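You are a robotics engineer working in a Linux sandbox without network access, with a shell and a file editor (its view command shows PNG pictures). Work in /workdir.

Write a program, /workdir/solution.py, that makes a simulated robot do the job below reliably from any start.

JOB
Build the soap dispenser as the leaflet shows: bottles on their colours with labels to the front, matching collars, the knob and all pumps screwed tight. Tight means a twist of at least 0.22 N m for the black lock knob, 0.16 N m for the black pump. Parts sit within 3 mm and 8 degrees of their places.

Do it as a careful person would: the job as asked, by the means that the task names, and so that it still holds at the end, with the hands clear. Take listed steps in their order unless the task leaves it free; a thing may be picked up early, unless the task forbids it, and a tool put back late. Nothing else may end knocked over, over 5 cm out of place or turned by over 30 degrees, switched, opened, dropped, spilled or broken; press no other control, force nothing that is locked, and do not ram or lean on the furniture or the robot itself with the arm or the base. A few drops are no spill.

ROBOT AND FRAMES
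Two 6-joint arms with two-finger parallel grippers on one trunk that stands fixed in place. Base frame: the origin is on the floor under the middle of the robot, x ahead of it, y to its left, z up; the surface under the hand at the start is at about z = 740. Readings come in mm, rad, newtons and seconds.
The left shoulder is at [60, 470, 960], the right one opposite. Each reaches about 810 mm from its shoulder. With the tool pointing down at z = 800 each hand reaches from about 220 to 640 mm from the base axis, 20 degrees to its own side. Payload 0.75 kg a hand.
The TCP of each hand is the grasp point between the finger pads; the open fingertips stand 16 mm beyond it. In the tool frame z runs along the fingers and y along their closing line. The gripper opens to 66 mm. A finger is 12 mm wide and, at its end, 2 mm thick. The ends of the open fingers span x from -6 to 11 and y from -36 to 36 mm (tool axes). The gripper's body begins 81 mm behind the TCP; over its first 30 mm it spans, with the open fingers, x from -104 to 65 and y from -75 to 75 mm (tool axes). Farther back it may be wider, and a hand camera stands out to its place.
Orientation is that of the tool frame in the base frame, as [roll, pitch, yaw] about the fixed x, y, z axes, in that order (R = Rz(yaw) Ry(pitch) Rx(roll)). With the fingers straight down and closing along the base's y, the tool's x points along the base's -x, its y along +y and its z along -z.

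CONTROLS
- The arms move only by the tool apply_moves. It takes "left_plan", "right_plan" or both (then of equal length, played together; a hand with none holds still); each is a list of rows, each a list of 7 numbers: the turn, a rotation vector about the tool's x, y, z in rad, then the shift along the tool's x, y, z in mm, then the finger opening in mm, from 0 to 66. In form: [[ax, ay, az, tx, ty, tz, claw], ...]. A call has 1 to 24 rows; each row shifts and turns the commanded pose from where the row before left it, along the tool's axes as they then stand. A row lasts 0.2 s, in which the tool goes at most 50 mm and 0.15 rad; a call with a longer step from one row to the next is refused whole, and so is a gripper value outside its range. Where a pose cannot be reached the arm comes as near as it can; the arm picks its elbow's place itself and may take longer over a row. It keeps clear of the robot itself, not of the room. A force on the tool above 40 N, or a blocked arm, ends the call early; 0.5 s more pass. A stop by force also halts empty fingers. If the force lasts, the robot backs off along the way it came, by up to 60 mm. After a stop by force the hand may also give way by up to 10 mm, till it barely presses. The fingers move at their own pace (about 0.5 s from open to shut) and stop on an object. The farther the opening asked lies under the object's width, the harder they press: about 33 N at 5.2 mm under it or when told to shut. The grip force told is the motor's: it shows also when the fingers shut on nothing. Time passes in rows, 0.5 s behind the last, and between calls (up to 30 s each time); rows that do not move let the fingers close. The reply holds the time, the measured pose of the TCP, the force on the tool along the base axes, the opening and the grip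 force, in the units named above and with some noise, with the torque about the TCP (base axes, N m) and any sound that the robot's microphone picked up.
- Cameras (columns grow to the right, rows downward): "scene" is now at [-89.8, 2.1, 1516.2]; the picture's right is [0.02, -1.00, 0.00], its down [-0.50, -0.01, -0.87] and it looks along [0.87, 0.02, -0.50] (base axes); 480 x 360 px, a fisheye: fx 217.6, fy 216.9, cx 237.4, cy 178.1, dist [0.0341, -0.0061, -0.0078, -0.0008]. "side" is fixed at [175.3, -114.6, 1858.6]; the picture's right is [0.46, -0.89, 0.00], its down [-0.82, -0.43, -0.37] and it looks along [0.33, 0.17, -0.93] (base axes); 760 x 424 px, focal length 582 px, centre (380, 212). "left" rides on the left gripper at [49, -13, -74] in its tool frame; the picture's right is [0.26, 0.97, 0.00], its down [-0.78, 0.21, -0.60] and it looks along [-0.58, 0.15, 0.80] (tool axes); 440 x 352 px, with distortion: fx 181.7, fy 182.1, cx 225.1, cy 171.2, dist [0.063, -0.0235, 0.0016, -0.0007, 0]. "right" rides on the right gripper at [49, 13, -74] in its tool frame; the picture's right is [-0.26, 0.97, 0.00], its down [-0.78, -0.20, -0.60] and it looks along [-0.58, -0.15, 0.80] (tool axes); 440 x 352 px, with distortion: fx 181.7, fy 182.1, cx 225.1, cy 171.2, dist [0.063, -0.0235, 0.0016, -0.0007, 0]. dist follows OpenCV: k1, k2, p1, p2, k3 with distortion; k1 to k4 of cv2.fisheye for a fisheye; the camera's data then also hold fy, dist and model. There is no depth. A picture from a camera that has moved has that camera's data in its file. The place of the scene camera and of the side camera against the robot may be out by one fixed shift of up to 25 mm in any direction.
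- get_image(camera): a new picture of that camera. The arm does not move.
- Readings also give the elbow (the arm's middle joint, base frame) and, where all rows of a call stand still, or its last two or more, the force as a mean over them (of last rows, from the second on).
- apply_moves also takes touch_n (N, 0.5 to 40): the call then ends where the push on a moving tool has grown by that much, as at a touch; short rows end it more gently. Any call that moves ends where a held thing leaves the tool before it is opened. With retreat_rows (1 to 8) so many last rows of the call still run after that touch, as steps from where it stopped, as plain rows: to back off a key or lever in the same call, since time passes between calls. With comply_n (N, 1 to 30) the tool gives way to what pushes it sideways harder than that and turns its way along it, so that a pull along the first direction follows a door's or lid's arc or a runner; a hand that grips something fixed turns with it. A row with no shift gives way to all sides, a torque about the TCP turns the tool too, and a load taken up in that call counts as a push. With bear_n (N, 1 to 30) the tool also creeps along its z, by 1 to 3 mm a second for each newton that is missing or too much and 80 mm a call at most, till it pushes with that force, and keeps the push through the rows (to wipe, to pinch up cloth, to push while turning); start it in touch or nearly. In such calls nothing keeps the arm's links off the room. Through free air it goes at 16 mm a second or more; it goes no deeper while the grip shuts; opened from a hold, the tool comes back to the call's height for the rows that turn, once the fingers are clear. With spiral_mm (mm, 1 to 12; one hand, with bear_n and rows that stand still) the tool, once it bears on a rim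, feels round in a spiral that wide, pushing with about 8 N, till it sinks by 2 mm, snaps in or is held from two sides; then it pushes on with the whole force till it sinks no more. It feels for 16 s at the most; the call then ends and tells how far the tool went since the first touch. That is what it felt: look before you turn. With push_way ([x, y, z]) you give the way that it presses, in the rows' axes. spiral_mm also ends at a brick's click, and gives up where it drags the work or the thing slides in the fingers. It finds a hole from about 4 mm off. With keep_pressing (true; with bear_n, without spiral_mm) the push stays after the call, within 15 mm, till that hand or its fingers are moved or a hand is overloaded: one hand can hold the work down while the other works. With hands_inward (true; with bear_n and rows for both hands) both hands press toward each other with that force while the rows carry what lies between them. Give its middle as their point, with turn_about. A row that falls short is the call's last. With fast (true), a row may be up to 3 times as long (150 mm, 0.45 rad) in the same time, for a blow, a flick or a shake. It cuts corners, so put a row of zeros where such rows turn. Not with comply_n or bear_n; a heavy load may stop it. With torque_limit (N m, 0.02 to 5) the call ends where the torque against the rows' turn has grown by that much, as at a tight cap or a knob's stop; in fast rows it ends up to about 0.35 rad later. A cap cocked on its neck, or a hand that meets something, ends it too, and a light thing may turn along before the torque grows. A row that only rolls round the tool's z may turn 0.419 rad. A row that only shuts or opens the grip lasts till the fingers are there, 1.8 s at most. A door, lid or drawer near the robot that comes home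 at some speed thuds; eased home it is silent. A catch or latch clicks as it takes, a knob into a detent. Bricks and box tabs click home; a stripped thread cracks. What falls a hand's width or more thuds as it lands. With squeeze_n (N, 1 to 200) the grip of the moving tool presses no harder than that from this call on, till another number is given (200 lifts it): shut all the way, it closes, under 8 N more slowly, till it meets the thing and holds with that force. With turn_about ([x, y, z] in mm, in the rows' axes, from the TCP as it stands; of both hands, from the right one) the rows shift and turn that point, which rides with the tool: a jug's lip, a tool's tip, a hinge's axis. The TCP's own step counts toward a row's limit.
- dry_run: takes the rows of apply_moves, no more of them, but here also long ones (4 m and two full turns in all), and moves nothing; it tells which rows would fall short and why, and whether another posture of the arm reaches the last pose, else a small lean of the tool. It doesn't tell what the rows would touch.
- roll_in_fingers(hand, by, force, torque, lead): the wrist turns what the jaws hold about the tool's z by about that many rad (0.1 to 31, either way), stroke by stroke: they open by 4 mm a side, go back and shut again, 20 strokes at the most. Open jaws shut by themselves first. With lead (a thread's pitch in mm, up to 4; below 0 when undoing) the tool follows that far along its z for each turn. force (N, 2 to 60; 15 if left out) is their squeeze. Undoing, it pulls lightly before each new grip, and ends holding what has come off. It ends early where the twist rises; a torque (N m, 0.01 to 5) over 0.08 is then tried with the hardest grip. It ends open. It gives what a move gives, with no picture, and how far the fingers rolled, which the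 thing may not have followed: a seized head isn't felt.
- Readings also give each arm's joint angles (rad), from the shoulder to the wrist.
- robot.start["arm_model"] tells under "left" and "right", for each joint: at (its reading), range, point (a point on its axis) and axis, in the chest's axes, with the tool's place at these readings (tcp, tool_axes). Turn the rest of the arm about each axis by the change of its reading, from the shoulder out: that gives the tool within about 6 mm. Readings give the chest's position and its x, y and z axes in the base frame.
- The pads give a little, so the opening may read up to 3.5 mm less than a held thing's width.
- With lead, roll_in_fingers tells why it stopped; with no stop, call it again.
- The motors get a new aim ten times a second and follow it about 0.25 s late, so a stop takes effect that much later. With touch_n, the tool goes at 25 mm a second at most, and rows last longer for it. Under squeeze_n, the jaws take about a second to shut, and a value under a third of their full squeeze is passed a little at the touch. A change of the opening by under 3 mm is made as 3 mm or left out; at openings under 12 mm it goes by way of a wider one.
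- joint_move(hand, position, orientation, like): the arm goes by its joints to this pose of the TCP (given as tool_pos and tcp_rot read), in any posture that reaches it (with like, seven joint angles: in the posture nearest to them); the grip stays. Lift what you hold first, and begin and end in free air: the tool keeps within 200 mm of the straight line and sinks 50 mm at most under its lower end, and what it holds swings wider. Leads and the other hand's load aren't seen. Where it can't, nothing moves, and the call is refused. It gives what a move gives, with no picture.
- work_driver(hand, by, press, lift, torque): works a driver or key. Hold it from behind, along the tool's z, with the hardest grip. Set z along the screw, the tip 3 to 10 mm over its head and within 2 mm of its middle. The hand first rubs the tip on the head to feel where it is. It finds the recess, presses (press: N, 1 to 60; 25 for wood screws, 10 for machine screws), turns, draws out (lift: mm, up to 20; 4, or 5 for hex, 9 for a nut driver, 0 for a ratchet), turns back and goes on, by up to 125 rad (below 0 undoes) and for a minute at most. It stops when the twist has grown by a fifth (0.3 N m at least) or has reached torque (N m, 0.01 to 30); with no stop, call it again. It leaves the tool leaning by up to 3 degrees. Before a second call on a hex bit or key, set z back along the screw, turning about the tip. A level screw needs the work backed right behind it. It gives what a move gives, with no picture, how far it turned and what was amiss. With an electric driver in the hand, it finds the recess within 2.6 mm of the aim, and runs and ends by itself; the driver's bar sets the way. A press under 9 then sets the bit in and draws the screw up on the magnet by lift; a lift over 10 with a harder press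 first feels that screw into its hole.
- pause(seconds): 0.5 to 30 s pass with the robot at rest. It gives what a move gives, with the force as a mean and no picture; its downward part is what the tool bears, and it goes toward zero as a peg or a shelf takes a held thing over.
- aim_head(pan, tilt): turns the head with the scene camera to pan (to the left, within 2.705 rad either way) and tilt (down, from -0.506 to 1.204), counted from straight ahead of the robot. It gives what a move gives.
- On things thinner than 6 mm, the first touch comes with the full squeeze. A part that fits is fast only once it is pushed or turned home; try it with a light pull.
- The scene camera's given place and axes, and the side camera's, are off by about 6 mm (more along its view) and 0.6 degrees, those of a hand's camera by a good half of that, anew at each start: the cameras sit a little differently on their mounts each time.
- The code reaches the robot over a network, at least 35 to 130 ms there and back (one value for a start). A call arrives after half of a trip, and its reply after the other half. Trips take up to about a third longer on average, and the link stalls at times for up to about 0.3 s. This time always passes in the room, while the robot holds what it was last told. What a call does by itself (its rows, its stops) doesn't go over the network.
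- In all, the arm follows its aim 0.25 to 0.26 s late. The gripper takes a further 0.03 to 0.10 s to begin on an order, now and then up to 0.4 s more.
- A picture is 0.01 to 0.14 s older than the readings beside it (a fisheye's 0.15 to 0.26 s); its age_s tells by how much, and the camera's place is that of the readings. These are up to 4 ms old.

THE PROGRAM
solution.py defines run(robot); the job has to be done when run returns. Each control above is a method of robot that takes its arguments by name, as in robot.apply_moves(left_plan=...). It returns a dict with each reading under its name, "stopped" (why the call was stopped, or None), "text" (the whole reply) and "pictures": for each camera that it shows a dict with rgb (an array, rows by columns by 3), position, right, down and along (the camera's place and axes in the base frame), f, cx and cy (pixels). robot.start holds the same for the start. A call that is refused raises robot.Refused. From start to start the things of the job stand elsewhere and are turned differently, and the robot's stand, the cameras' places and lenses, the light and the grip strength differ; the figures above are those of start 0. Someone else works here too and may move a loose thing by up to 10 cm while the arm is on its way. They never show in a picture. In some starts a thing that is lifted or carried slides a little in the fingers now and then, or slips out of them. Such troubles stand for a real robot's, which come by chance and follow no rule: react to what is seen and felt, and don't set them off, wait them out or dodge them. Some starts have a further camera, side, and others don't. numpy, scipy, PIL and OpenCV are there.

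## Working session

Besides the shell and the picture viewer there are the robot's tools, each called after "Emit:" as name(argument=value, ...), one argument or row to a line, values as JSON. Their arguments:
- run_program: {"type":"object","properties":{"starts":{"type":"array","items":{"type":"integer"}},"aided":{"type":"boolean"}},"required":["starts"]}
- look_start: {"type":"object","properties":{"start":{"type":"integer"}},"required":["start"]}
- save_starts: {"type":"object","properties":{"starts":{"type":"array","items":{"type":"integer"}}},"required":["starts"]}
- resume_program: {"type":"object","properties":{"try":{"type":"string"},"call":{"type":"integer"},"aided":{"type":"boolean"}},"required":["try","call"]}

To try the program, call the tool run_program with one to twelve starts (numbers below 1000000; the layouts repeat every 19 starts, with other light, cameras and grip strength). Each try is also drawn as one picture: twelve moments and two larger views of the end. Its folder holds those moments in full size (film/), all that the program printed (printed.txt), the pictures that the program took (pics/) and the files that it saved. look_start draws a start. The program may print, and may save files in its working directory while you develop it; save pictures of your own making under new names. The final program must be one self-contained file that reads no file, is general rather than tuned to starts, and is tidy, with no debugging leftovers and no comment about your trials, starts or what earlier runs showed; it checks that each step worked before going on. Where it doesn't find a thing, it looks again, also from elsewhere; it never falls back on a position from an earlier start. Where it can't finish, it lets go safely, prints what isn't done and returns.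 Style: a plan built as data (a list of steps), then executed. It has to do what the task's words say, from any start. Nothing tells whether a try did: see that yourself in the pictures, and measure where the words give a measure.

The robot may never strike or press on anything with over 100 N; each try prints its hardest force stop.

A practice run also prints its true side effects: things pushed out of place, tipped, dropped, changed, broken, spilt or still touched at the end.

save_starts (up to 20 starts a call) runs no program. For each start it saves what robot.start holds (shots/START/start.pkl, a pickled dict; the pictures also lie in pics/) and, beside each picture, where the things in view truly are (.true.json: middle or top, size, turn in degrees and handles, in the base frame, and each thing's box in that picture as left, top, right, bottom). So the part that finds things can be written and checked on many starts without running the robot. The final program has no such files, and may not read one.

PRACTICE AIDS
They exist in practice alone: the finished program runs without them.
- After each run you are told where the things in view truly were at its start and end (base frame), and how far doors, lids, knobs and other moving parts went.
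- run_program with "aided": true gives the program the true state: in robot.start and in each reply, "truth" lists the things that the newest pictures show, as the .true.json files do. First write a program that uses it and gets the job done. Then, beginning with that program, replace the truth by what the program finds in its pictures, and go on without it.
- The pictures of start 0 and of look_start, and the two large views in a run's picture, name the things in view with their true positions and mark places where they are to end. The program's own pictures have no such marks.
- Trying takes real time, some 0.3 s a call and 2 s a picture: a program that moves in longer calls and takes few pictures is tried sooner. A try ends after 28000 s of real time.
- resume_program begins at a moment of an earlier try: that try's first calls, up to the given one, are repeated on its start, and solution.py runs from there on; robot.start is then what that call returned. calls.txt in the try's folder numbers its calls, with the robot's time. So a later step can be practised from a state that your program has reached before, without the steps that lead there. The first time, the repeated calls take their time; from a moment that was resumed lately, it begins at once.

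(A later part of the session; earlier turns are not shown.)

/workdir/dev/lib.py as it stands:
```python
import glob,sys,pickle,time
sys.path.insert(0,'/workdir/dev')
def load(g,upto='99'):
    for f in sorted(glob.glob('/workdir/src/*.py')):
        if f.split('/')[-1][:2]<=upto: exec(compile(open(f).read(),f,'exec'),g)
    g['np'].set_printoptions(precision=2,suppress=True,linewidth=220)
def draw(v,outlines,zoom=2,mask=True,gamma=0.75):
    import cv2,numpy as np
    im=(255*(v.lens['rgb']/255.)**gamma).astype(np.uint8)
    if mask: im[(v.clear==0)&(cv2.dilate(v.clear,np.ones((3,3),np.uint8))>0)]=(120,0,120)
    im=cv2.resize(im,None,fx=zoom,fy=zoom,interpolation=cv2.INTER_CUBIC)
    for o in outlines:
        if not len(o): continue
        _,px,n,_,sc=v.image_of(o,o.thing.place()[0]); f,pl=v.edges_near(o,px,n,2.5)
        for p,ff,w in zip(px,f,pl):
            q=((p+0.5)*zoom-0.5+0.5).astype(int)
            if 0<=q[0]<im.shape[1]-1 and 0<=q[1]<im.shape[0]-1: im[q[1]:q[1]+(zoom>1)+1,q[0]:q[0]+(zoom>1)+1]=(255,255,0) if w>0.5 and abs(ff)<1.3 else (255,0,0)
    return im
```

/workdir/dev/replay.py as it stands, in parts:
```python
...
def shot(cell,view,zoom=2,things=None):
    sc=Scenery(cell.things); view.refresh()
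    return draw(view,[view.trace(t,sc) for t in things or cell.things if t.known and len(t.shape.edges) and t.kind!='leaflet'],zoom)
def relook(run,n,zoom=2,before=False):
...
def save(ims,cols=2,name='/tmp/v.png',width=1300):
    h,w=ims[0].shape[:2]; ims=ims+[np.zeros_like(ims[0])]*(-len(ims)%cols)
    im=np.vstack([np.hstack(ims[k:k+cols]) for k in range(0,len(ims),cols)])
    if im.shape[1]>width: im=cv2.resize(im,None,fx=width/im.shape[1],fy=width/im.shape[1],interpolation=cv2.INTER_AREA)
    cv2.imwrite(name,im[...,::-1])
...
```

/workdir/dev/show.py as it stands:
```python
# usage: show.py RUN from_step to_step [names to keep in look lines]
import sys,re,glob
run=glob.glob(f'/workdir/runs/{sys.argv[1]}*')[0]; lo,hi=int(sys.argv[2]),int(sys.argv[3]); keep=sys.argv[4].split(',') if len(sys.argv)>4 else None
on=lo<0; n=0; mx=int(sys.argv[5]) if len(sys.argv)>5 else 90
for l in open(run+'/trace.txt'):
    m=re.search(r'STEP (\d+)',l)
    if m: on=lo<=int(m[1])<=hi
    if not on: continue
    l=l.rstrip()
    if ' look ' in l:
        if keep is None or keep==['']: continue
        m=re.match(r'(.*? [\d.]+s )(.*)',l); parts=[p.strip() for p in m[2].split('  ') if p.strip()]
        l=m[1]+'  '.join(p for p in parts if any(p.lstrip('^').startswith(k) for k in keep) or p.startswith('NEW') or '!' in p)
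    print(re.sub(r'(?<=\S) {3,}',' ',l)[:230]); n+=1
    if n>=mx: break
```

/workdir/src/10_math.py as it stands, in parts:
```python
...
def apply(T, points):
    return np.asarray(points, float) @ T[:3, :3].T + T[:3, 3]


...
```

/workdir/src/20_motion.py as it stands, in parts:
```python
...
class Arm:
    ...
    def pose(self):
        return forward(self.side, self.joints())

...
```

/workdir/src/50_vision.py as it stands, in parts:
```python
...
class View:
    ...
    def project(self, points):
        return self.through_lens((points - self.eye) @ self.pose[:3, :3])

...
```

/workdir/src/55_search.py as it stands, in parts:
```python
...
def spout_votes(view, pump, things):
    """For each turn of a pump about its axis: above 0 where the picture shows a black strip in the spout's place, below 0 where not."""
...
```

```bash
cd /workdir; python3 dev/show.py 034_start112 12 13 pump 140 | cut -c1-210
```

```text
#1096 t1312 STEP 12 screw the pump of the green bottle tight
#1096 t1312  strokes right lean 0.45 span 1.2
#1098 t1316 look r tighten 0.4s pump 0.96/73 (2,-2,-1|0)  pump 0.94/84 (1,-1,-0|0)
#1102 t1321 settle [4] True off 0.5 3mrad z 2.1 q3 0.78
#1103 t1322 grip [1] 0 -> 22.3 F(4,5,8) grip 33.0
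#1104 t1324 on [1] True 1.20 made 1.17 twist 0.04 lead 38 w 22.3 slant 0.23 F(-8,-9,-0) M(-0.37,-0.34,0.06)
#1106 t1326 grip [1] 66.0 -> 66.1 F(2,4,2) grip 0.1
#1108 t1329 on [1] True -1.17 made -1.17 twist 0.01 lead -3 w 66.1 slant -0.24 F(0,2,-1) M(0.09,-0.10,0.04)
#1109 t1329 look r tighten 0.4s pump 0.98/77 (3,-1,-1|-0)  pump 0.92/84 (2,-1,0|-0)
#1111 t1332 settle [2] True off 0.4 4mrad z -2.4 q3 0.76
#1112 t1333 grip [1] 0 -> 22.3 F(-1,-2,0) grip 32.9
#1113 t1335 on [1] True 1.20 made 1.17 twist 0.07 lead 39 w 22.3 slant 0.22 F(-5,-5,0) M(-0.51,-0.26,0.07)
#1115 t1337 grip [1] 66.0 -> 66.1 F(-5,-4,-2) grip 0.1
#1117 t1340 on [1] True -0.25 made -0.25 twist -0.03 lead 3 w 66.1 slant 0.12 F(3,3,-0) M(-0.15,0.05,-0.02)
#1118 t1340 look r tighten 0.4s pump 0.97/33 (3,-1,-1|-1)  pump 0.89/75 (2,-1,-1|-2)
#1122 t1344 settle [4] True off 0.9 12mrad z -1.4 q3 0.75
#1123 t1346 grip [1] 0 -> 22.0 F(2,1,0) grip 33.4
#1124 t1346 on [1] True 0.28 made 0.25 twist 0.00 lead 38 w 22.3 slant 0.23 F(-0,-1,0) M(-0.34,-0.26,0.00)
#1126 t1348 grip [1] 66.0 -> 66.1 F(6,6,-1) grip 0.0
#1128 t1352 on [1] True -1.17 made -1.17 twist -0.01 lead -1 w 66.1 slant -0.23 F(6,6,-1) M(-0.12,0.03,0.00)
#1129 t1352 look r tighten 0.3s pump 0.98/74 (3,-1,-1|-1)  pump 0.79/79 (-0,-4,-1|-17)
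#1131 t1354 settle [2] True off 0.8 9mrad z -0.5 q3 0.75
#1132 t1356 grip [1] 0 -> 22.6 F(5,5,8) grip 32.8
#1133 t1358 on [1] True 1.20 made 1.18 twist 0.04 lead 38 w 22.3 slant 0.24 F(0,-2,4) M(-0.44,-0.22,0.04)
#1135 t1360 grip [1] 66.0 -> 66.1 F(2,1,1) grip 0.2
#1137 t1363 on [1] True -1.18 made -1.17 twist 0.04 lead 1 w 66.1 slant -0.24 F(-2,-4,-1) M(0.06,-0.02,0.03)
#1138 t1363 look r tighten 0.3s pump 0.99/77 (3,-2,-1|-1)  pump 0.92/69 (3,-2,-0|12)
#1140 t1366 settle [2] True off 0.9 4mrad z 0.1 q3 0.76
#1141 t1367 grip [1] 0 -> 22.3 F(-6,-7,1) grip 33.2
#1142 t1369 on [1] True 1.20 made 1.18 twist 0.03 lead 33 w 21.5 slant 0.23 F(4,5,-2) M(-0.56,-0.06,0.04)
#1144 t1371 grip [1] 66.0 -> 65.8 F(-7,-6,-2) grip 0.1
#1146 t1374 on [1] True -1.04 made -1.03 twist 0.01 lead -3 w 65.8 slant -0.18 F(1,1,-2) M(0.13,-0.08,0.00)
#1147 t1374 look r tighten 0.4s pump 0.98/78 (3,-1,-1|-1)  pump 0.75/77 (2,-3,-1|15)
#1149 t1377 settle [2] True off 0.2 12mrad z -0.2 q3 0.73
#1150 t1378 grip [1] 0 -> 43.5 F(-10,-7,3) grip 33.6
#1150 t1378  TROUBLE the fingers missed the pump
#1152 t1380 grip [1] 66.0 -> 65.5 F(-9,-9,-1) grip 0.0
#1153 t1382  strokes right lean 0.45 span 1.2
#1155 t1384  SPOUT turned 20.0
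#1155 t1384 look r tighten 0.3s pump 0.97/78 (4,-1,-1|-1)  pump 0.74/79 (2,-1,-1|3)
#1161 t1392 settle [6] False off 6.8 21mrad z 20.0 q3 0.73
#1162 t1393 grip [1] 0 -> 0.0 F(-1,9,24) grip 24.4
#1162 t1393  TROUBLE the fingers missed the pump
#1164 t1395 grip [1] 24.0 -> 24.1 F(2,7,17) grip 0.0
#1165 t1397  strokes right lean 0.45 span 1.2
#1167 t1399 look r tighten 0.3s pump 0.90/50 (3,-1,-1|-1)  pump 0.75/84 (2,-4,-1|26)
#1171 t1404 settle [4] True off 0.9 6mrad z -3.0 q3 0.77
#1172 t1406 grip [1] 0 -> 43.2 F(-0,3,-3) grip 33.4
#1172 t1406  TROUBLE the fingers missed the pump
#1174 t1408 grip [1] 66.0 -> 66.1 F(3,2,-1) grip 0.1
#1175 t1410  strokes right lean 0.45 span 1.2
#1177 t1411  SPOUT turned 15.0
#1177 t1411 look r tighten 0.3s pump 0.91/53 (3,-0,-1|-1)  pump 0.75/83 (3,-2,-1|11)
#1183 t1420 settle [6] False off 2.6 24mrad z 12.7 q3 0.75
#1184 t1421 grip [1] 0 -> 21.8 F(3,4,28) grip 33.4
#1185 t1423 on [1] True 0.72 made 0.68 twist 0.04 lead 30 w 22.0 slant 0.22 F(6,5,17) M(-0.31,0.01,0.01)
#1187 t1424 grip [1] 66.0 -> 66.1 F(-8,-8,-0) grip 0.0
#1189 t1428 on [1] True -1.16 made -1.17 twist 0.01 lead 4 w 66.1 slant -0.23 F(-3,-3,-2) M(0.07,-0.14,0.03)
#1190 t1428 look r tighten 0.3s pump 0.97/72 (3,-1,-1|-1)  pump 0.91/87 (-5,-0,-1|54)
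#1194 t1433 settle [4] True off 1.0 4mrad z 1.2 q3 0.77
#1195 t1434 grip [1] 0 -> 22.3 F(4,4,-0) grip 33.4
#1196 t1436 on [1] True 1.20 made 1.17 twist 0.04 lead 38 w 22.0 slant 0.23 F(5,5,0) M(-0.54,-0.14,0.03)
#1198 t1438 grip [1] 66.0 -> 66.1 F(3,3,-2) grip 0.0
#1200 t1441 on [1] True -1.17 made -1.17 twist 0.01 lead 2 w 66.1 slant -0.25 F(-3,-3,-3) M(0.07,-0.13,0.01)
#1201 t1441 look r tighten 0.4s pump 1.00/75 (4,-1,-1|-1)  pump 0.71/83 (1,7,-1|48)
#1205 t1446 settle [4] True off 0.9 8mrad z -1.6 q3 0.75
#1206 t1447 grip [1] 0 -> 20.9 F(-12,-12,1) grip 33.6
#1207 t1448 >> tighten>on stopped in row 5 (right hand): the torque grew by the amount asked; the commanded pose is now the measured one
#1207 t1448 on [1] False 1.20 made 0.86 twist -0.03 lead 0 w 19.7 slant 0.08 F(1,2,0) M(0.36,0.48,-0.02)
#1208 t1449 on [1] True 0.03 made 0.84 twist 0.03 lead 54 w 19.7 slant 0.09 F(-5,-4,-18) M(-0.28,-0.38,0.02)
#1209 t1450 on [1] True 0.03 made 0.86 twist 0.08 lead 70 w 19.7 slant 0.09 F(-9,-9,-15) M(-0.59,-0.27,0.06)
#1210 t1451 on [1] True 0.03 made 0.88 twist 0.04 lead 76 w 19.7 slant 0.10 F(8,9,-9) M(-1.01,-0.07,0.06)
#1211 t1452 on [1] True 0.03 made 0.91 twist 0.08 lead 78 w 19.7 slant 0.11 F(-3,-3,-12) M(-0.97,-0.15,0.08)
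#1212 t1453 on [1] True 0.03 made 0.94 twist 0.08 lead 81 w 20.0 slant 0.12 F(-13,-14,-6) M(-0.76,-0.32,0.07)
#1213 t1454 on [1] True 0.03 made 0.96 twist 0.09 lead 86 w 20.0 slant 0.13 F(-6,-5,-0) M(-1.03,-0.12,0.09)
#1214 t1455 on [1] True 0.03 made 0.99 twist 0.03 lead 91 w 20.0 slant 0.14 F(10,13,-5) M(-0.82,-0.59,0.08)
#1215 t1456 on [1] True 0.03 made 1.03 twist 0.10 lead 78 w 20.0 slant 0.16 F(-15,-14,-6) M(-0.94,-0.16,0.06)
#1216 t1456 on [1] True 0.03 made 1.06 twist 0.08 lead 80 w 20.3 slant 0.16 F(-14,-14,-5) M(-0.94,-0.25,0.06)
#1217 t1457 on [1] True 0.03 made 1.07 twist 0.06 lead 95 w 20.3 slant 0.17 F(6,8,-6) M(-0.93,-0.62,0.09)
#1218 t1458 on [1] True 0.03 made 1.11 twist -0.02 lead 85 w 20.3 slant 0.18 F(9,11,-4) M(-1.07,-0.25,0.05)
#1219 t1459 on [1] True 0.03 made 1.15 twist 0.10 lead 78 w 20.3 slant 0.20 F(-15,-15,-6) M(-0.97,-0.19,0.03)
#1221 t1461 grip [1] 66.0 -> 65.5 F(-2,-1,-2) grip 0.1
#1223 t1464 on [1] True -0.63 made -0.66 twist -0.08 lead 34 w 65.5 slant -0.09 F(10,10,1) M(-0.07,0.16,-0.01)
#1224 t1464 look r tighten 0.4s pump 0.97/64 (4,0,-0|-1)  pump 0.75/80 (6,3,-2|28)
#1230 t1473 settle [6] False off 0.9 60mrad z 13.4 q3 0.76
#1231 t1474 grip [1] 0 -> 21.2 F(-2,-0,22) grip 33.0
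#1232 t1476 >> tighten>on stopped in row 3 (right hand): the held thing left the tool; the commanded pose is now the measured one
#1232 t1476 on [1] False 0.68 made 0.29 twist -0.09 lead 0 w 0.0 slant 0.08 F(-7,-8,-2) M(0.11,-0.08,-0.04)
#1234 t1478 grip [1] 66.0 -> 65.8 F(3,4,2) grip 0.0
#1236 t1480 on [1] True 0.06 made 0.07 twist 0.03 lead 3 w 65.8 slant 0.12 F(2,4,-1) M(0.10,-0.09,0.02)
#1237 t1480 look r tighten 0.3s pump 0.97/33 (4,-0,-0|-0)  pump 0.85/80 (6,2,-2|15)
#1239 t1483 settle [2] True off 0.5 9mrad z -0.4 q3 0.76
#1240 t1485 grip [1] 0 -> 43.5 F(12,10,-0) grip 33.0
#1240 t1485  TROUBLE the fingers missed the pump
#1242 t1487 grip [1] 66.0 -> 66.1 F(2,2,-1) grip 0.0
#1243 t1488  strokes right lean 0.45 span 1.2
#1245 t1490 look r tighten 0.3s pump 1.00/42 (4,-0,-0|-1)  pump 0.78/78 (7,1,-2|17)
#1247 t1493 settle [2] True off 0.8 4mrad z -0.4 q3 0.78
#1248 t1495 grip [1] 0 -> 43.5 F(7,5,5) grip 33.0
#1248 t1495  TROUBLE the fingers missed the pump
#1250 t1497 grip [1] 66.0 -> 66.1 F(-1,-1,-1) grip 0.1
#1251 t1498  strokes right lean 0.45 span 1.2
#1253 t1500  SPOUT turned 60.0
#1253 t1500 look r tighten 0.4s pump 0.99/39 (4,-0,-0|-1)  pump 0.80/79 (-2,-3,-2|-45)
#1255 t1503 settle [2] True off 0.8 3mrad z 0.0 q3 0.77
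#1256 t1505 grip [1] 0 -> 43.2 F(-7,-10,0) grip 33.0
#1256 t1505  TROUBLE the fingers missed the pump
#1258 t1507 grip [1] 66.0 -> 66.1 F(-7,-7,-1) grip 0.1
#1259 t1508  strokes right lean 0.45 span 1.2
#1261 t1511 look r tighten 0.4s pump 0.96/76 (4,0,-0|-1)  pump 0.79/71 (-4,-3,-2|-56)
#1263 t1514 settle [2] True off 0.8 8mrad z 1.9 q3 0.75
#1264 t1516 grip [1] 0 -> 22.3 F(-8,-10,1) grip 33.2
#1265 t1517 on [1] True 1.20 made 1.17 twist 0.01 lead 34 w 22.0 slant 0.22 F(6,5,-1) M(-0.71,-0.19,-0.01)
#1267 t1520 grip [1] 66.0 -> 65.8 F(-5,-5,-0) grip 0.1
#1269 t1523 on [1] True -1.17 made -1.17 twist 0.00 lead -7 w 65.8 slant -0.25 F(-2,-3,-3) M(0.12,-0.03,0.00)
#1270 t1523 look r tighten 0.3s pump 0.94/78 (4,-0,-0|-1)  pump 0.77/76 (0,4,-2|-35)
#1272 t1526 settle [2] True off 0.7 5mrad z -1.0 q3 0.77
#1273 t1527 grip [1] 0 -> 21.8 F(-8,-10,1) grip 33.0
#1274 t1529 on [1] True 1.20 made 1.16 twist 0.03 lead 42 w 20.3 slant 0.22 F(1,1,-3) M(-0.73,-0.32,0.03)
#1276 t1531 grip [1] 66.0 -> 66.1 F(-5,-6,-1) grip 0.1
#1278 t1534 on [1] True -1.16 made -1.16 twist 0.03 lead -5 w 66.1 slant -0.23 F(9,9,1) M(-0.14,0.02,0.01)
#1279 t1534  SPOUT turned 45.0
#1279 t1534 look r tighten 0.3s pump 0.98/71 (4,-0,-1|-0)  pump 0.71/85 (4,0,-3|4)
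#1282 t1538 settle [3] True off 0.1 3mrad z 1.6 q3 0.79
#1283 t1539 grip [1] 0 -> 42.9 F(-1,2,5) grip 32.5
#1283 t1539  TROUBLE the fingers missed the pump
#1285 t1541 grip [1] 66.0 -> 65.8 F(-5,-5,-0) grip 0.1
#1286 t1543  strokes right lean 0.45 span 1.2
#1288 t1545 look r tighten 0.3s pump 0.96/62 (4,-0,-0|-0)  pump 0.91/85 (4,0,-2|0)
#1291 t1549 settle [3] True off 0.8 11mrad z 0.8 q3 0.76
#1292 t1551 grip [1] 0 -> 42.9 F(-1,4,2) grip 33.2
#1292 t1551  TROUBLE the fingers missed the pump
#1294 t1552 grip [1] 66.0 -> 65.8 F(-7,-6,-1) grip 0.1
#1295 t1554  strokes right lean 0.45 span 1.2
#1297 t1556 look r tighten 0.3s pump 0.95/57 (4,0,-0|-0)  pump 0.93/83 (4,-0,-2|2)
#1299 t1559 settle [2] True off 0.6 3mrad z 0.8 q3 0.77
#1300 t1560 grip [1] 0 -> 21.2 F(2,3,3) grip 33.1
#1301 t1562 on [1] True 0.77 made 0.74 twist 0.07 lead 31 w 21.5 slant 0.23 F(5,3,0) M(-0.57,-0.10,0.06)
#1303 t1564 grip [1] 66.0 -> 65.5 F(5,6,1) grip 0.1
#1305 t1567 on [1] True -1.17 made -1.18 twist -0.03 lead 3 w 65.5 slant -0.23 F(5,7,0) M(-0.11,0.02,0.00)
```

```bash
cd /workdir; cat dev/replay.py; sed -n 1,189p src/30_shapes.py | grep -n -i -A12 "pump" | head -70
```

```text
# helpers: replay a saved look
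import os; os.environ['OMP_NUM_THREADS']=os.environ['OPENBLAS_NUM_THREADS']='1'
from lib import *; load(globals(),'99'); exec(open('/workdir/dev/snap.py').read())
Thing.sightings,Thing.spout_votes,Thing.label_votes=2,0.0,np.zeros(4)
class Still:
    def __init__(s,cam,pic): s.r={'pictures':{cam:pic}}
    def get_image(s,camera): return s.r
def replay(run,n):
    d=glob.glob(f'/workdir/runs/{run}*')[0]; cell,cam,pic,truth,seek=load_state(f'{d}/snaps/look{n}.pk')
    cell.link.robot=Still(cam,pic); return cell,cam,pic,truth,[cell.things[k] for k in seek]
def shot(cell,view,zoom=2,things=None):
    sc=Scenery(cell.things); view.refresh()
    return draw(view,[view.trace(t,sc) for t in things or cell.things if t.known and len(t.shape.edges) and t.kind!='leaflet'],zoom)
def relook(run,n,zoom=2,before=False):
    cell,cam,pic,truth,seek=replay(run,n); arm=cell.arms[cam]; keep={}; g=globals(); O=g['observe']
    def ob(view,things,belief):
        keep['view']=view
        if before: keep['before']=shot(cell,view,zoom)
        keep['seen']=O(view,things,belief); return keep['seen']
    g['observe']=ob
    try: t=time.time(); cell.look(arm,seek); dt=time.time()-t
    finally: g['observe']=O
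    print(run,n,f'{dt:.1f}s',tell(cell,keep['seen'],truth))
    return cell,keep
def save(ims,cols=2,name='/tmp/v.png',width=1300):
    h,w=ims[0].shape[:2]; ims=ims+[np.zeros_like(ims[0])]*(-len(ims)%cols)
    im=np.vstack([np.hstack(ims[k:k+cols]) for k in range(0,len(ims),cols)])
    if im.shape[1]>width: im=cv2.resize(im,None,fx=width/im.shape[1],fy=width/im.shape[1],interpolation=cv2.INTER_AREA)
    cv2.imwrite(name,im[...,::-1])
if __name__=='__main__':
    ims=[]
    for a in sys.argv[1:]:
        run,n=a.split(':'); cell,k=relook(run,int(n)); ims.append(shot(cell,k['view']))
    save(ims,min(2,len(ims)))
122:    "pump": Shape([rod("black", 16.4, (-0.2, 18.8), bevel=2.2), rod("black", 11.5, (32.7, 44), bevel=1.2),
123-                   Solid("black", (-4.2, 4.2), (-34, 0), (36.5, 43), bevel=1.5), rod("metal", 4.5, (18, 32), traced=False),
124-                   rod("white", 5.5, (-23, 0)), rod("white", 2.5, (-94, -23))]),
125:    "pump body": Shape([rod("black", 18.5, (-2, 21), traced=False), rod("black", 14, (21, 46), traced=False)]),
126-    "rack": Shape([Solid("wood", (-110, 110), (-22, 22), (96, RACK_TOP), bevel=1.0),
127-                   Solid("wood", (-110, 110), (-35, 35), (0, 8.5), bevel=1.5),
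128-                   Solid("wood", (-110, -102), (-22, 22), (8, 96)), Solid("wood", (102, 110), (-22, 22), (8, 96))]),
129-    "leaflet": Shape([Solid("white", (-210, 210), about(-29, 1), about(132.5, 148.5), pitch=-0.47),
130-                      Solid("white", (-200, 200), (-20, 96), (0, 100), traced=False)]),
131-    "room": Shape([Solid("black", (-300, PLATFORM_EDGE), (-620, 620), (770, 828), traced=False)]),
132-    "dispenser": Shape([Solid(None, (-120, 120), (-45, 55), (0, 135), traced=False)]),
133-    "wall": Shape([Solid(None, (-300, 1000), (-5, 5), (TABLE, 1600), traced=False)]),
134-    **{f"{colour} bottle": bottle_shape(colour) for colour in COLOURS},
135-    **{f"{colour} collar": Shape([rod(colour, 19.8, (0.2, 8.8), holes=[(0, 0, 12.7)])]) for colour in COLOURS},
136-}
137-LABELLED = {f"{colour} bottle": bottle_shape(colour, Solid("white", (-20, 20), (-26.3, -26), (28, 84.5))) for colour in COLOURS}
```

```bash
cd /workdir; cat src/50_vision.py
```

```text
# ---------------------------------------------------------------- pictures

# Of two tints that meet at an outline, the earlier one tells what to look for.
ORDER = {tint: rank for rank, tint in enumerate(("shade", *TINTS[:-1], None))}
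CONTRASTS = np.array([[1, 0, -1], [-0.8, 1.6, -0.8], [-1, 0, 1], [-0.4] * 3, [0.4] * 3, [1, 0, -1], [0.33] * 3, [-0.4] * 3])
BLEED = np.array([0.3, 0.3, 0.3, 0.22, 0.0, 0.1, 0.0, 0.3])  # pixels that a tint loses to its surroundings
TELLING = np.array([1, 1, 1, 1, 0.4, 1, 1, 1])  # white parts look grey in the shade
NEAR = 450.0  # a thing farther from the camera is not judged by its match
# A finger at y > 0 with the jaws shut: its straight outlines (ends and outward way), and its two convex parts.
FINGER_EDGES = np.array([[[8.3, 2.5, 14.63], [13.4, 12.69, -9.99], [1, 1, 0]], [[5.35, 0, 16.26], [-1.77, -0.18, 15.81], [0, 0, 1]],
                         [[-4.0, 0.51, 9.69], [-16.95, 4.15, -25.93], [-1, 0, 0]]])
FINGER_PARTS = [np.array(part) + [0.5, 0, -0.8] for part in (
    [[7.5, 0, 17], [7.6, 2, 17], [-2.5, 0, 17], [-2.5, 2, 17], [19, 5, -36], [18.6, 24, -36], [-27, 7, -52], [-27, 28, -52]],
    [[15, 4, -24], [15, 19, -24], [26, 6, -42], [26, 29, -42], [27, 7, -52], [27, 30, -52], [-27, 7, -52], [-27, 30, -52],
     [-27, 8, -80], [-27, 30, -80], [15, 8, -68], [15, 30, -68]])]


def ramp(value, low, high):
    return np.clip((value - low) / (high - low), 0, 1)


class Outline:
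    """Outline samples of one thing, in its frame, each with the tint that marks it and that tint's side."""

    def __init__(self, thing, points, tangents, outward, tints, signs):
        self.thing, self.points, self.tangents, self.outward = thing, points, tangents, outward
        self.tints, self.signs = tints, signs

    def __len__(self):
        return len(self.points)

    def only(self, chosen):
        return Outline(self.thing, *(a[chosen] for a in (self.points, self.tangents, self.outward, self.tints, self.signs)))


class View:
    """A picture and the camera that took it."""

    def __init__(self, picture, camera, hand=None, opening=OPEN):
        self.lens, self.camera, self.hand, self.opening = picture, camera, hand, opening
        self.height, self.width = picture["rgb"].shape[:2]
        self.refresh()
        rgb = cv2.GaussianBlur(picture["rgb"].astype(np.float32), (0, 0), 0.6)
        self.mask_fingers()
        rgb /= self.table_colour(rgb)
        light = rgb.mean(2)
        self.light, self.contrast = light + 0.15, np.einsum("hwc,kc->khw", rgb, CONTRASTS).astype(np.float32)
        red, green, blue = np.moveaxis(rgb, 2, 0) / (light + 0.1)
        level = np.log(light + 0.05)
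        self.likeness = np.array([
            ramp(red - blue, 0.2, 0.7) * ramp(red - green, 0.15, 0.45),
            ramp(green - np.maximum(red, blue), 0.06, 0.3), ramp(blue - red, 0.12, 0.5),
            ramp(light, 0.85, 0.3) * ramp(np.ptp(rgb, axis=2), 0.25, 0.15), ramp(light, 1.0, 1.35),
            ramp(red - blue, 0.2, 0.5) * ramp(red - green, 0.5, 0.38), 4 * level, -2 * level], np.float32)

    def refresh(self):
        self.pose, self.twists = self.camera.place()
        self.eye = self.pose[:3, 3]

    def is_near(self, thing, within=NEAR):
        return norm(thing.pose()[:3, 3] - self.eye) < within

    def project(self, points):
        return self.through_lens((points - self.eye) @ self.pose[:3, :3])

    def through_lens(self, local):
        flat = local[..., :2] / np.maximum(local[..., 2:], 0.5)
        k, square = self.lens["dist"], np.sum(flat ** 2, -1, keepdims=True)
        if self.lens["model"] == "fisheye":
            angle = np.arctan(np.sqrt(square))
            flat = flat * angle / np.sqrt(square + 1e-12) * np.polyval([*k[3::-1], 1], angle ** 2)
        else:
            skew = np.array([k[3], k[2]])
            flat = flat * (np.polyval([k[4], k[1], k[0], 1], np.minimum(square, 3)) + 2 * np.clip(flat, -2, 2) @ skew[:, None]) \
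                + np.minimum(square, 3) * skew
        return flat * [self.lens["f"], self.lens["fy"]] + [self.lens["cx"], self.lens["cy"]]

    def on_level(self, pixels, z):
        """Where the rays of pixels meet a level plane."""
        matrix = np.array([[self.lens["f"], 0, self.lens["cx"]], [0, self.lens["fy"], self.lens["cy"]], [0, 0, 1]])
        undistort = cv2.fisheye.undistortPoints if self.lens["model"] == "fisheye" else cv2.undistortPoints
        flat = undistort(np.asarray(pixels, float).reshape(-1, 1, 2), matrix, np.array(self.lens["dist"], float))[:, 0]
        rays = np.c_[flat, np.ones(len(flat))] @ self.pose[:3, :3].T
        return self.eye + rays * (z - self.eye[2]) / np.minimum(rays[:, 2:], -1e-3)

    def mask_fingers(self):
        hidden = np.zeros((self.height, self.width), np.uint8)
        for side in (-1, 1) if self.hand else ():
            for part in FINGER_PARTS:
                corners = (part + [0, self.opening / 2, 0]) * [1, side, 1]
                lines = corners[:, None, None] + (corners[None, :, None] - corners[:, None, None]) * np.linspace(0, 0.5, 5)[:, None]
                pixels = self.project(apply(self.hand.place()[0], lines.reshape(-1, 3)))
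                cv2.fillConvexPoly(hidden, cv2.convexHull(np.clip(pixels, -2000, 2000).astype(np.int32)), 1)
        self.clear = 1 - cv2.dilate(hidden, np.ones((5, 5), np.uint8))
        self.clear[[0, 1, -2, -1], :] = self.clear[:, [0, 1, -2, -1]] = 0

    def table_colour(self, rgb):
        """The camera's colour of the bare table, from its pictures so far."""
        spots = np.mgrid[220:700:12, -550:550:12, TABLE:TABLE + 1].reshape(3, -1).T
        pixels = self.project(spots)
        seen = self.pick(rgb, pixels[self.pick(self.clear, pixels) > 0])
        if len(seen) > 300 and self.eye[2] > TABLE + 270:
            self.camera.greys.append(np.median(seen, 0))
        return np.median(self.camera.greys or [np.median(rgb, (0, 1))], 0).astype(np.float32)

    def pick(self, image, pixels, layers=None):
        u = np.clip(pixels[..., 0] + 0.5, 0, self.width - 1).astype(int)
        v = np.clip(pixels[..., 1] + 0.5, 0, self.height - 1).astype(int)
        return image[v, u] if layers is None else image[layers, v, u]

    def blend(self, images, layers, pixels):
        corner = np.floor(pixels)
        u, v = np.moveaxis(pixels - corner, -1, 0)
        return sum(weight * self.pick(images, corner + step, layers) for step, weight in
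                   (((0, 0), (1 - u) * (1 - v)), ((1, 0), u * (1 - v)), ((0, 1), (1 - u) * v), ((1, 1), u * v)))

    def image_of(self, outline, pose):
        """The samples' places in the room and the picture, their normals, lengths and the pixels in a mm."""
        points = apply(pose, outline.points)
        pixels = self.project(points)
        along = self.project(apply(pose, outline.points + 0.1 * outline.tangents)) - pixels
        across = self.project(apply(pose, outline.points + 0.1 * outline.outward)) - pixels
        normals = unit(along[:, ::-1] * [1, -1])
        scale = 10 * np.sum(normals * across, 1)
        return points, pixels, normals * np.sign(scale)[:, None], 10 * norm(along), np.abs(scale) + 1e-6

    def bare_outline(self, thing, pose, spacing):
        """A thing's outline, spacing pixels apart, as if nothing hid it; and the solid of each sample."""
        points, tangents, outward, owner = thing.shape.outline(apply(inverse(pose), self.eye))
        outline = Outline(thing, points, tangents, outward, thing.shape.tints[owner], np.ones(len(points)))
        chosen = np.diff(np.cumsum(self.image_of(outline, pose)[3]) // spacing, prepend=-1) > 0
        return outline.only(chosen), owner[chosen]

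    def trace(self, thing, scenery):
        """The part of a thing's outline that this picture should show."""
        pose = thing.pose()
        outline, owner = self.bare_outline(thing, pose, 2.0)
        points, pixels, normals, _, scale = self.image_of(outline, pose)
        shown = np.all([self.pick(self.clear, pixels + k * normals) > 0 for k in (-1.5, 1.5)], 0)
        shown &= (points - self.eye) @ self.pose[:3, 2] > 25
        outline, owner, points, step = outline.only(shown), owner[shown], points[shown], np.maximum(1.2, 1.5 / scale[shown])
        outward = outline.outward @ pose[:3, :3].T
        depth = np.minimum(step, np.array([solid.half.min() for solid in thing.shape.solids])[owner])
        beside = np.r_[points - depth[:, None] * outward, points + step[:, None] * outward]
        inside, outside = scenery.first_hits(self.eye, beside)[0].reshape(2, -1)
        ranks, tints = np.array([ORDER[solid.tint] for solid in scenery.solids] + [ORDER[None]]), scenery.tints
        own = ranks[inside] < ranks[outside]
        outline.tints, outline.signs = np.where(own, tints[inside], tints[outside]), np.where(own, 1, -1)
        return outline.only((inside == scenery.first[thing] + owner) & (ranks[inside] != ranks[outside]))

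    def finger_outline(self):
        rows = [[*(a + (b - a) * share + [0, self.opening / 2, 0]) * [1, side, 1], *(b - a) * [1, side, 1] / 10, *out * [1, side, 1]]
                for side in (-1, 1) for a, b, out in FINGER_EDGES for share in np.linspace(0, 1, 14)]
        points, tangents, outward = np.hsplit(np.array(rows), 3)
        return Outline(self.hand, points, tangents, unit(outward), np.full(len(rows), BLACK), np.ones(len(rows)))

    def agreement(self, tints, signs, pixels, across):
        """From -1 to 1: how well the tints on both sides of pixels match an outline there."""
        step = self.pick(self.likeness, pixels - across, tints) - self.pick(self.likeness, pixels + across, tints)
        step = np.clip(np.where(tints == METAL, np.abs(step), signs * step), -1, 1)
        return np.where(self.pick(self.clear, pixels) > 0, step, 0.2)

    def edges_near(self, outline, pixels, normals, reach):
        """How far along its normal each sample's edge lies, and how plain that edge is."""
        offsets = np.arange(-reach - 1.5, reach + 1.6, 0.5)
        probes = pixels[:, None] + normals[:, None] * offsets[:, None]
        profile = self.blend(self.contrast, outline.tints[:, None], probes)
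        step = (profile[:, :-4] - profile[:, 4:]) / self.pick(self.light, pixels)[:, None]
        step = np.where(outline.tints[:, None] == METAL, np.abs(step), outline.signs[:, None] * step)
        left, middle, right = step[:, :-2], step[:, 1:-1], step[:, 2:]
        peaks = middle * ((middle >= left) & (middle > right))
        best = np.argmax(peaks * np.exp(-0.5 * (offsets[3:-3] / (reach + 0.5)) ** 2), 1)[:, None]
        left, middle, right, peak = (np.take_along_axis(a, best, 1)[:, 0] for a in (left, middle, right, peaks))
        found = offsets[3:-3][best[:, 0]] + 0.25 * np.clip((right - left) / np.maximum(2 * middle - left - right, 1e-6), -1, 1)
        return found + outline.signs * BLEED[outline.tints], ramp(peak, 0.04, 0.16)

    def slopes(self, outline):
        """The samples in the picture, and how their pixels move with each correction."""
        pose, twists = outline.thing.place()
        points, pixels, normals, _, scale = self.image_of(outline, pose)
        gradient = np.stack([self.project(points + 0.1 * axis) - pixels for axis in np.eye(3)], -1) * 10
        return pixels, normals, scale, np.concatenate([np.cross(points[:, None], gradient), gradient], -1) @ (twists - self.twists)

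    def align(self, outlines, belief):
        """Tries shifts along the most doubtful ways and moves the belief to the one that matches best."""
        pixels, normals, _, slopes = (np.concatenate(a) for a in zip(*map(self.slopes, outlines)))
        some = slice(None, None, len(pixels) // 250 + 1)
        tints, signs = (np.concatenate([getattr(o, name) for o in outlines])[some] for name in ("tints", "signs"))
        pixels, normals, slopes = pixels[some], normals[some], slopes[some]
        flat = slopes.reshape(-1, slopes.shape[-1])
        variances, ways = np.linalg.eigh(flat @ belief.spread @ flat.T)
        sizes = np.sqrt(np.maximum(variances[-3:], 1e-9) / len(pixels))
        if sizes[-1] < 1.0:
            return
        modes = belief.spread @ flat.T @ ways[:, -3:] / np.sqrt(np.maximum(variances[-3:], 1e-9))
        gap = max(2.0, sizes.prod() ** (1 / 3) / 3.5)
        trials = np.stack(np.meshgrid(*[np.arange(-(3.5 * s // gap), 3.5 * s // gap + 1) * gap / s for s in sizes]), -1).reshape(-1, 3)
        moved = pixels + np.einsum("nik,tk->tni", slopes @ modes, trials)
        scores = self.agreement(tints, signs, moved, gap * normals).mean(1) - 0.006 * np.sum(trials ** 2, 1)
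        belief.state += modes @ trials[np.argmax(scores)]
        self.refresh()

    def refine(self, outlines, belief, prior, reaches):
        """Draws the outlines onto the edges; gives the new covariance."""
        for reach in reaches:
            information, pull = 0, 0
            for outline in outlines:
                pixels, normals, scale, slopes = self.slopes(outline)
                found, plain = self.edges_near(outline, pixels, normals, reach)
                noise = np.hypot(0.35, 0.25 * scale) * np.where(outline.tints == METAL, 2, 1)
                weights = plain / (1 + (found / (0.3 * reach + 0.5 * noise)) ** 2)
                weights /= noise ** 2 * max(1, plain.sum() / 12)
                slopes = np.einsum("ni,nik->nk", normals, slopes)
                information = information + slopes.T @ (weights[:, None] * slopes)
                pull = pull + slopes.T @ (weights * (found + slopes @ (belief.state - prior)))
            spread = np.linalg.solve(np.eye(len(prior)) + belief.spread @ information, belief.spread)
            belief.state = prior + spread @ pull
            self.refresh()
        return (spread + spread.T) / 2

    def match(self, outline):
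        """The share of an outline that lies on edges of the right tint."""
        _, pixels, normals, _, scale = self.image_of(outline, outline.thing.place()[0])
        found, plain = self.edges_near(outline, pixels, normals, 2.5)
        tinted = ramp(self.agreement(outline.tints, outline.signs, pixels, np.maximum(1.5, 1.5 * scale)[:, None] * normals), 0.02, 0.2)
        return np.average(plain * tinted * (np.abs(found) < 1.2 + 0.5 * scale), weights=TELLING[outline.tints])


def fit(view, sought, things, belief, least=0.45):
    """Fits things to a picture. Gives the match and the outline's size of each that the picture should show."""
    def outlines():
        scenery = Scenery(things)
        return [outline for outline in (view.trace(thing, scenery) for thing in sought) if len(outline) >= 8]

    view.refresh()
    prior, shown = belief.state.copy(), outlines()
    if shown:
        view.align(shown, belief)
        view.refine(outlines() or shown, belief, prior, (6, 4, 3))
        shown = outlines()
    good = [outline for outline in shown if view.match(outline) > least]
    if good:
        belief.spread = view.refine(good, belief, prior, (3, 2, 2))
    else:
        belief.state = prior
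        view.refresh()
    return {outline.thing: (view.match(outline), len(outline)) for outline in shown}


def quality(seen):
    return sum(match * size ** 0.5 for match, size in seen.values()) / (sum(size ** 0.5 for _, size in seen.values()) + 2)


def extent(seen):
    return sum(size for _, size in seen.values())


def among(seen, things):
    return {thing: seen[thing] for thing in things if thing in seen}


def refit(view, seen, sought, things, belief, start, doubts, gain, least=0):
    """Fits again from start with more doubt, and keeps that only where it matches clearly better."""
    kept = belief.saved()
    belief.restore(start)
    for part, doubt in doubts:
        belief.fade(part, 1.0, doubt)
    again, before = fit(view, sought, things, belief), among(seen, sought)
    if extent(again) > max(least, 0.5 * extent(before)) and quality(again) > max(0.55, quality(before) + gain):
        return {**{thing: seen[thing] for thing in seen if thing not in sought}, **again}
    belief.restore(kept)
    view.refresh()
    return seen


def observe(view, things, belief):
    """Fits the known things to a picture, allowing for a camera or single things that are farther off than believed."""
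    sought = [thing for thing in things if thing.known and len(thing.shape.edges) and not (view.hand and thing.kind == "leaflet")]
    start = belief.saved()
    seen = fit(view, sought, things, belief)
    families = {thing: [other for other in sought if thing in (other, other.carrier)] for thing in sought}
    standing = [among(seen, family) for thing, family in families.items() if not thing.carrier]
    if view.hand and quality(seen) < 0.65 and sum(extent(shown) > 20 and quality(shown) < 0.6 for shown in standing) > 1:
        doubts = [(view.hand.lasting, 0.4 * JOINT_DOUBT)] + [(thing.part, 0.3 * thing.slack) for thing in seen]
        seen = refit(view, seen, sought, things, belief, start, doubts, 0.1)
    for thing, family in families.items():
        for scale, least in ((1, 20), (3.5, 100 if thing.fixed else 40)):
            shown = among(seen, family)
            if view.is_near(thing) and not (thing.fixed and thing.carrier) and extent(shown) > 20 and quality(shown) < 0.5:
                doubts = [(thing.part, scale * thing.slack * [1, 1, 1, 1, 1, 1 / scale])]
                seen = refit(view, seen, family, things, belief, belief.saved(), doubts, 0.2, least)
    return seen


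def fit_mount(view, belief):
    """Finds where the hand's camera sits from the open fingers in its picture."""
    prior, fingers = belief.state.copy(), view.finger_outline()
    view.clear[:] = 1
    for _ in range(3):
        view.align([fingers], belief)
        spread = view.refine([fingers], belief, prior, (8, 6, 4, 3, 2))
        found = view.match(fingers) > 0.85
        if found:
            break
    belief.state, belief.spread = (belief.state, spread) if found else (prior, belief.spread)
    view.refresh()
    view.mask_fingers()
    return found
```

```bash
cd /workdir/dev; cat > /tmp/crop.py <<'E'
import sys; sys.path.insert(0,'/workdir/dev')
from replay import *
def crops(run,ns,which=lambda c:[t for t in c.things if t.kind=='pump' and t.fixed and t.turned<12],half=55,zoom=3,cols=4):
    ims=[]
    for n in ns:
        cell,k=relook(run,n,zoom,True); v=k['view']; after=shot(cell,v,zoom); th=which(cell)[0]
        c=(v.project(apply(th.pose(),(0,0,30)))*zoom).astype(int); h=half*zoom
        for im in (k['before'],after):
            im=np.pad(im,((h,h),(h,h),(0,0))); ims.append(np.ascontiguousarray(im[c[1]:c[1]+2*h,c[0]:c[0]+2*h]))
    save(ims,cols)
if __name__=='__main__': crops(sys.argv[1],[int(a) for a in sys.argv[2:]])
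E
python3 /tmp/crop.py 034_start112 1129 1138 1147 1167 1190 1201 | cut -c1-60
```

```text
034_start112 1129 0.3s orbo 0.76/54 (2,-1,-1|0)  grbo 0.77/7
034_start112 1138 0.3s orbo 0.72/42 (3,-2,-1|-0)  grbo 0.60/
034_start112 1147 0.3s orbo 0.73/47 (3,-1,-1|1)  grbo 0.65/8
034_start112 1167 0.3s orbo 0.85/79 (4,-1,-1|0)  grbo 0.67/7
034_start112 1190 0.4s orbo 0.80/75 (4,-1,-1|0)  grbo 0.72/9
034_start112 1201 0.3s orbo 0.62/61 (4,-1,-1|0)  grbo 0.64/8
```

View /tmp/v.png

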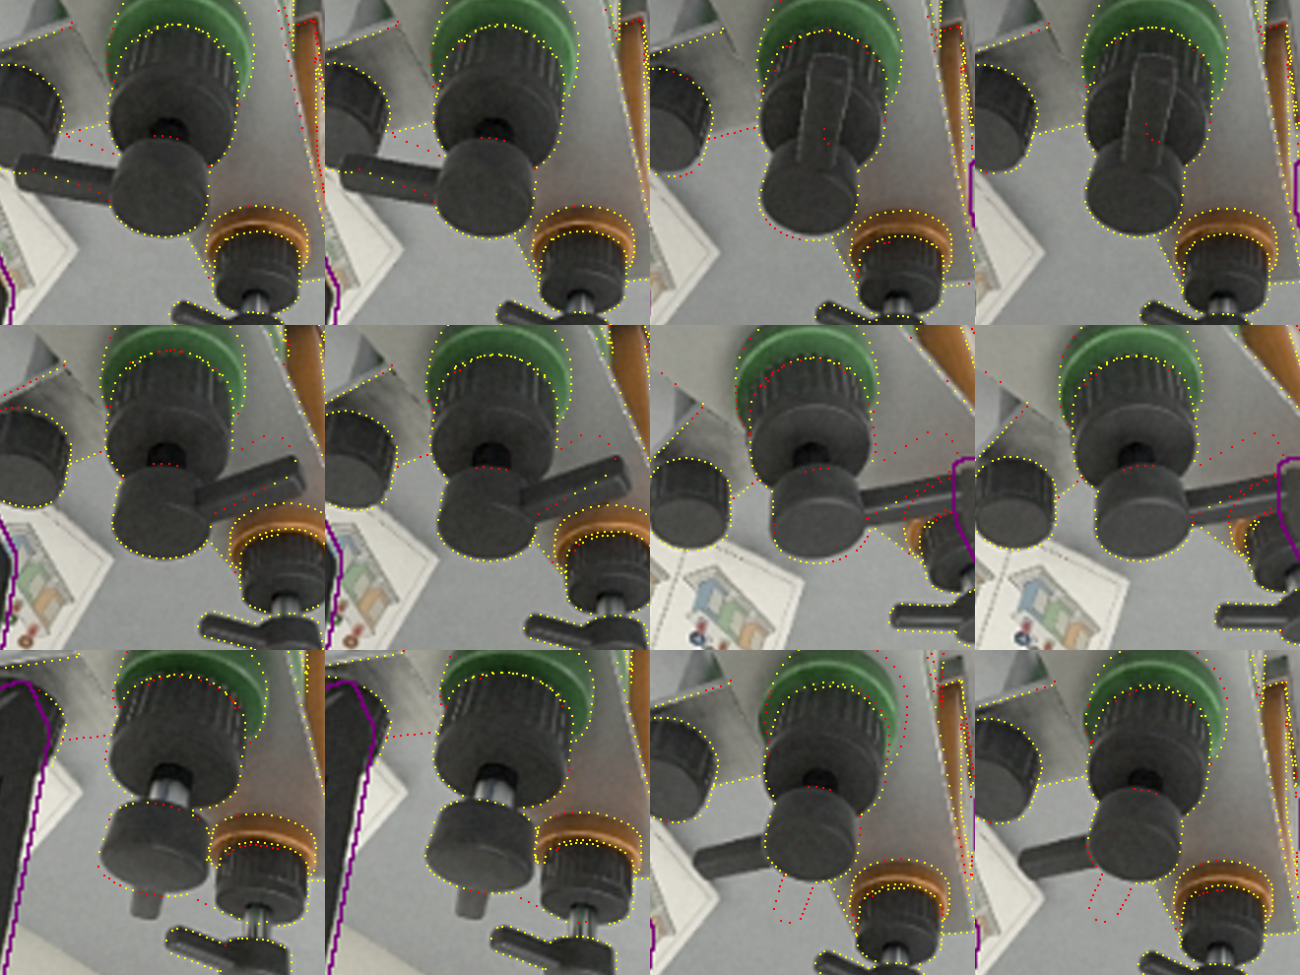

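```bash
cd /workdir/dev; sed -n 1,60p snap.py | head -60; cat > /tmp/sv.py <<'E'
import sys; sys.path.insert(0,'/workdir/dev')
from replay import *
import replay as R
for n in [int(a) for a in sys.argv[2:]]:
    cell,k=relook(sys.argv[1],n); v=k['view']; th=[t for t in cell.things if t.kind=='pump' and t.fixed and t.turned<12][0]
    votes=spout_votes(v,th,cell.things); b=np.argmax(votes)
    print('  best',(b*5+180)%360-180,votes[b].round(2),'around0',np.roll(votes,12)[:25:1].round(1))
E
python3 /tmp/sv.py 034_start112 1129 1138 1147 1167 1190 1201 | sed 's/orbo.*pump/ pump/' | cut -c1-200
```

```text
# ---- development harness
import pickle as _pk, io as _io, time as _tm, traceback as _tb, os as _os
_G=globals()
_NAMES={'dispenser stand':'stand','orange shampoo bottle':'orange bottle','green conditioner bottle':'green bottle','blue shower gel bottle':'blue bottle','lock plate':'plate','black lock knob':'knob','black pump':'pump','oak plate rest':'rest','oak pump rack':'rack'}
def _table():
    t={k:v for k,v in _G.items() if isinstance(v,type) and not k.startswith('_') and k not in('Rotation',)}
    t.update({'S'+k:v for k,v in SHAPES.items()}); t.update({'L'+k:v for k,v in LABELLED.items()}); return t
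View.__getstate__=lambda s:{k:v for k,v in s.__dict__.items() if k not in('light','contrast','likeness','lens')}|{'lens':{k:v for k,v in s.lens.items() if k!='rgb'}}
Link.__getstate__=lambda s:{'readings':{k:v for k,v in s.readings.items() if k not in('pictures','truth')}}
def dump_state(obj,path):
    ids={id(v):k for k,v in _table().items()}
    class P(_pk.Pickler):
        def persistent_id(s,o): return ids.get(id(o))
    with open(path,'wb') as f: P(f).dump(obj)
def load_state(path):
    t=_table()
    class U(_pk.Unpickler):
        def persistent_load(s,k): return t[k]
    return U(open(path,'rb')).load()
def short(k): return k[:2]+k.split()[-1][:2] if ' ' in k else k[:4]
def centre_of(t):
    off={'plate':[0,21.5,2],'pump':[0,-9,-25],'stand':[0,0,64],'rack':[0,0,54],'leaflet':[0,0,132],'knob':[0,0,9],'rest':[0,0,7]}.get(t.kind,[0,0,63.5 if 'bottle' in t.kind else 4.5])
    return apply(t.pose(),off)
def error_of(t,truth):
    c=centre_of(t); ts=[x for x in truth if _NAMES.get(x['name'],x['name'])==t.kind]
    if not ts: return None
    x=min(ts,key=lambda x:norm(x['centre']-c)); per={'rack':180,'knob':1e-9}.get(t.kind,1e-9 if 'collar' in t.kind else 90 if 'bottle' in t.kind and len(t.shape.solids)==3 else 360)
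    return c-x['centre'],((np.degrees(heading(t.pose()))-x['yaw']+per/2)%per-per/2)*(x['tilt']<20),x
def tell(cell,seen,truth):
    out=[]
    for t,(m,n) in seen.items():
        e=error_of(t,truth) if truth else None; tilt=np.degrees(np.arccos(min(1,t.pose()[2,2])))
        s=f"{'^' if isinstance(t.carrier,Calibration) else ''}{short(t.kind)}{'!' if t.astray else ''} {m:.2f}/{n}"
        if e: s+=f" ({e[0][0]:.0f},{e[0][1]:.0f},{e[0][2]:.0f}|{e[1]:.0f}"+(f" t{tilt:.0f}:{e[2]['tilt']}" if max(tilt,e[2]['tilt'])>1.5 else '')+')'
        out.append(s)
    return '  '.join(out)
034_start112 1129 0.3s  pump 0.79/79 (-0,-4,-1|-17)  knob 0.86/39 (1,-2,0|-0)
  best 20 0.88 around0 [ 0.   0.   0.  -0.1 -0.3 -0.3 -0.3 -0.5 -0.7 -0.6 -0.6 -0.5  0.   0.3  0.3  0.7  0.9  0.6  0.1 -0.4 -0.9 -0.8 -0.8 -0.8 -0.8]
034_start112 1138 0.3s  pump 0.92/69 (3,-2,-0|12)  knob 0.85/46 (1,-2,0|-0)
  best -95 0.05 around0 [-0.3 -0.3 -0.2 -0.2 -0.1  0.   0.   0.   0.   0.   0.   0.   0.   0.   0.  -0.1 -0.2 -0.2 -0.3 -0.5 -0.5 -0.6 -0.6 -0.6 -0.6]
034_start112 1147 0.3s  pump 0.75/77 (2,-3,-1|15)  knob 0.88/45 (2,-1,0|-0)
  best -15 0.78 around0 [-0.4 -0.6 -0.7 -0.8 -0.8 -0.6  0.   0.6  0.7  0.8  0.4  0.4 -0.1 -0.2 -0.1  0.   0.   0.   0.   0.   0.   0.   0.   0.   0. ]
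034_start112 1167 0.3s  pump 0.75/84 (2,-4,-1|26)  knob 0.93/42 (2,-1,0|0)
  best -20 0.54 around0 [-0.6 -0.8 -0.5 -0.3  0.   0.3  0.4  0.1  0.5  0.5  0.1 -0.1 -0.4 -0.7 -0.5 -0.4 -0.4 -0.3 -0.1  0.   0.   0.   0.   0.   0. ]
034_start112 1190 0.3s  pump 0.91/87 (-5,-0,-1|54)  knob 0.90/20 (2,-2,0|-0)
  best 0 0.2 around0 [-0.   0.1  0.1 -0.2 -0.2 -0.2 -0.2 -0.4 -0.4 -0.1  0.   0.   0.2  0.2  0.2  0.   0.   0.   0.   0.   0.   0.   0.   0.   0. ]
034_start112 1201 0.3s  pump 0.71/83 (1,7,-1|48)  knob 0.88/46 (2,-2,0|0)
  best -55 0.76 around0 [ 0.4  0.8  0.6  0.7  0.2 -0.5 -0.8 -0.8 -0.6 -0.6 -0.6 -0.6 -0.6 -0.6 -0.6 -0.6 -0.6 -0.6 -0.6 -0.6 -0.3 -0.5 -0.3 -0.4 -0.4]
```

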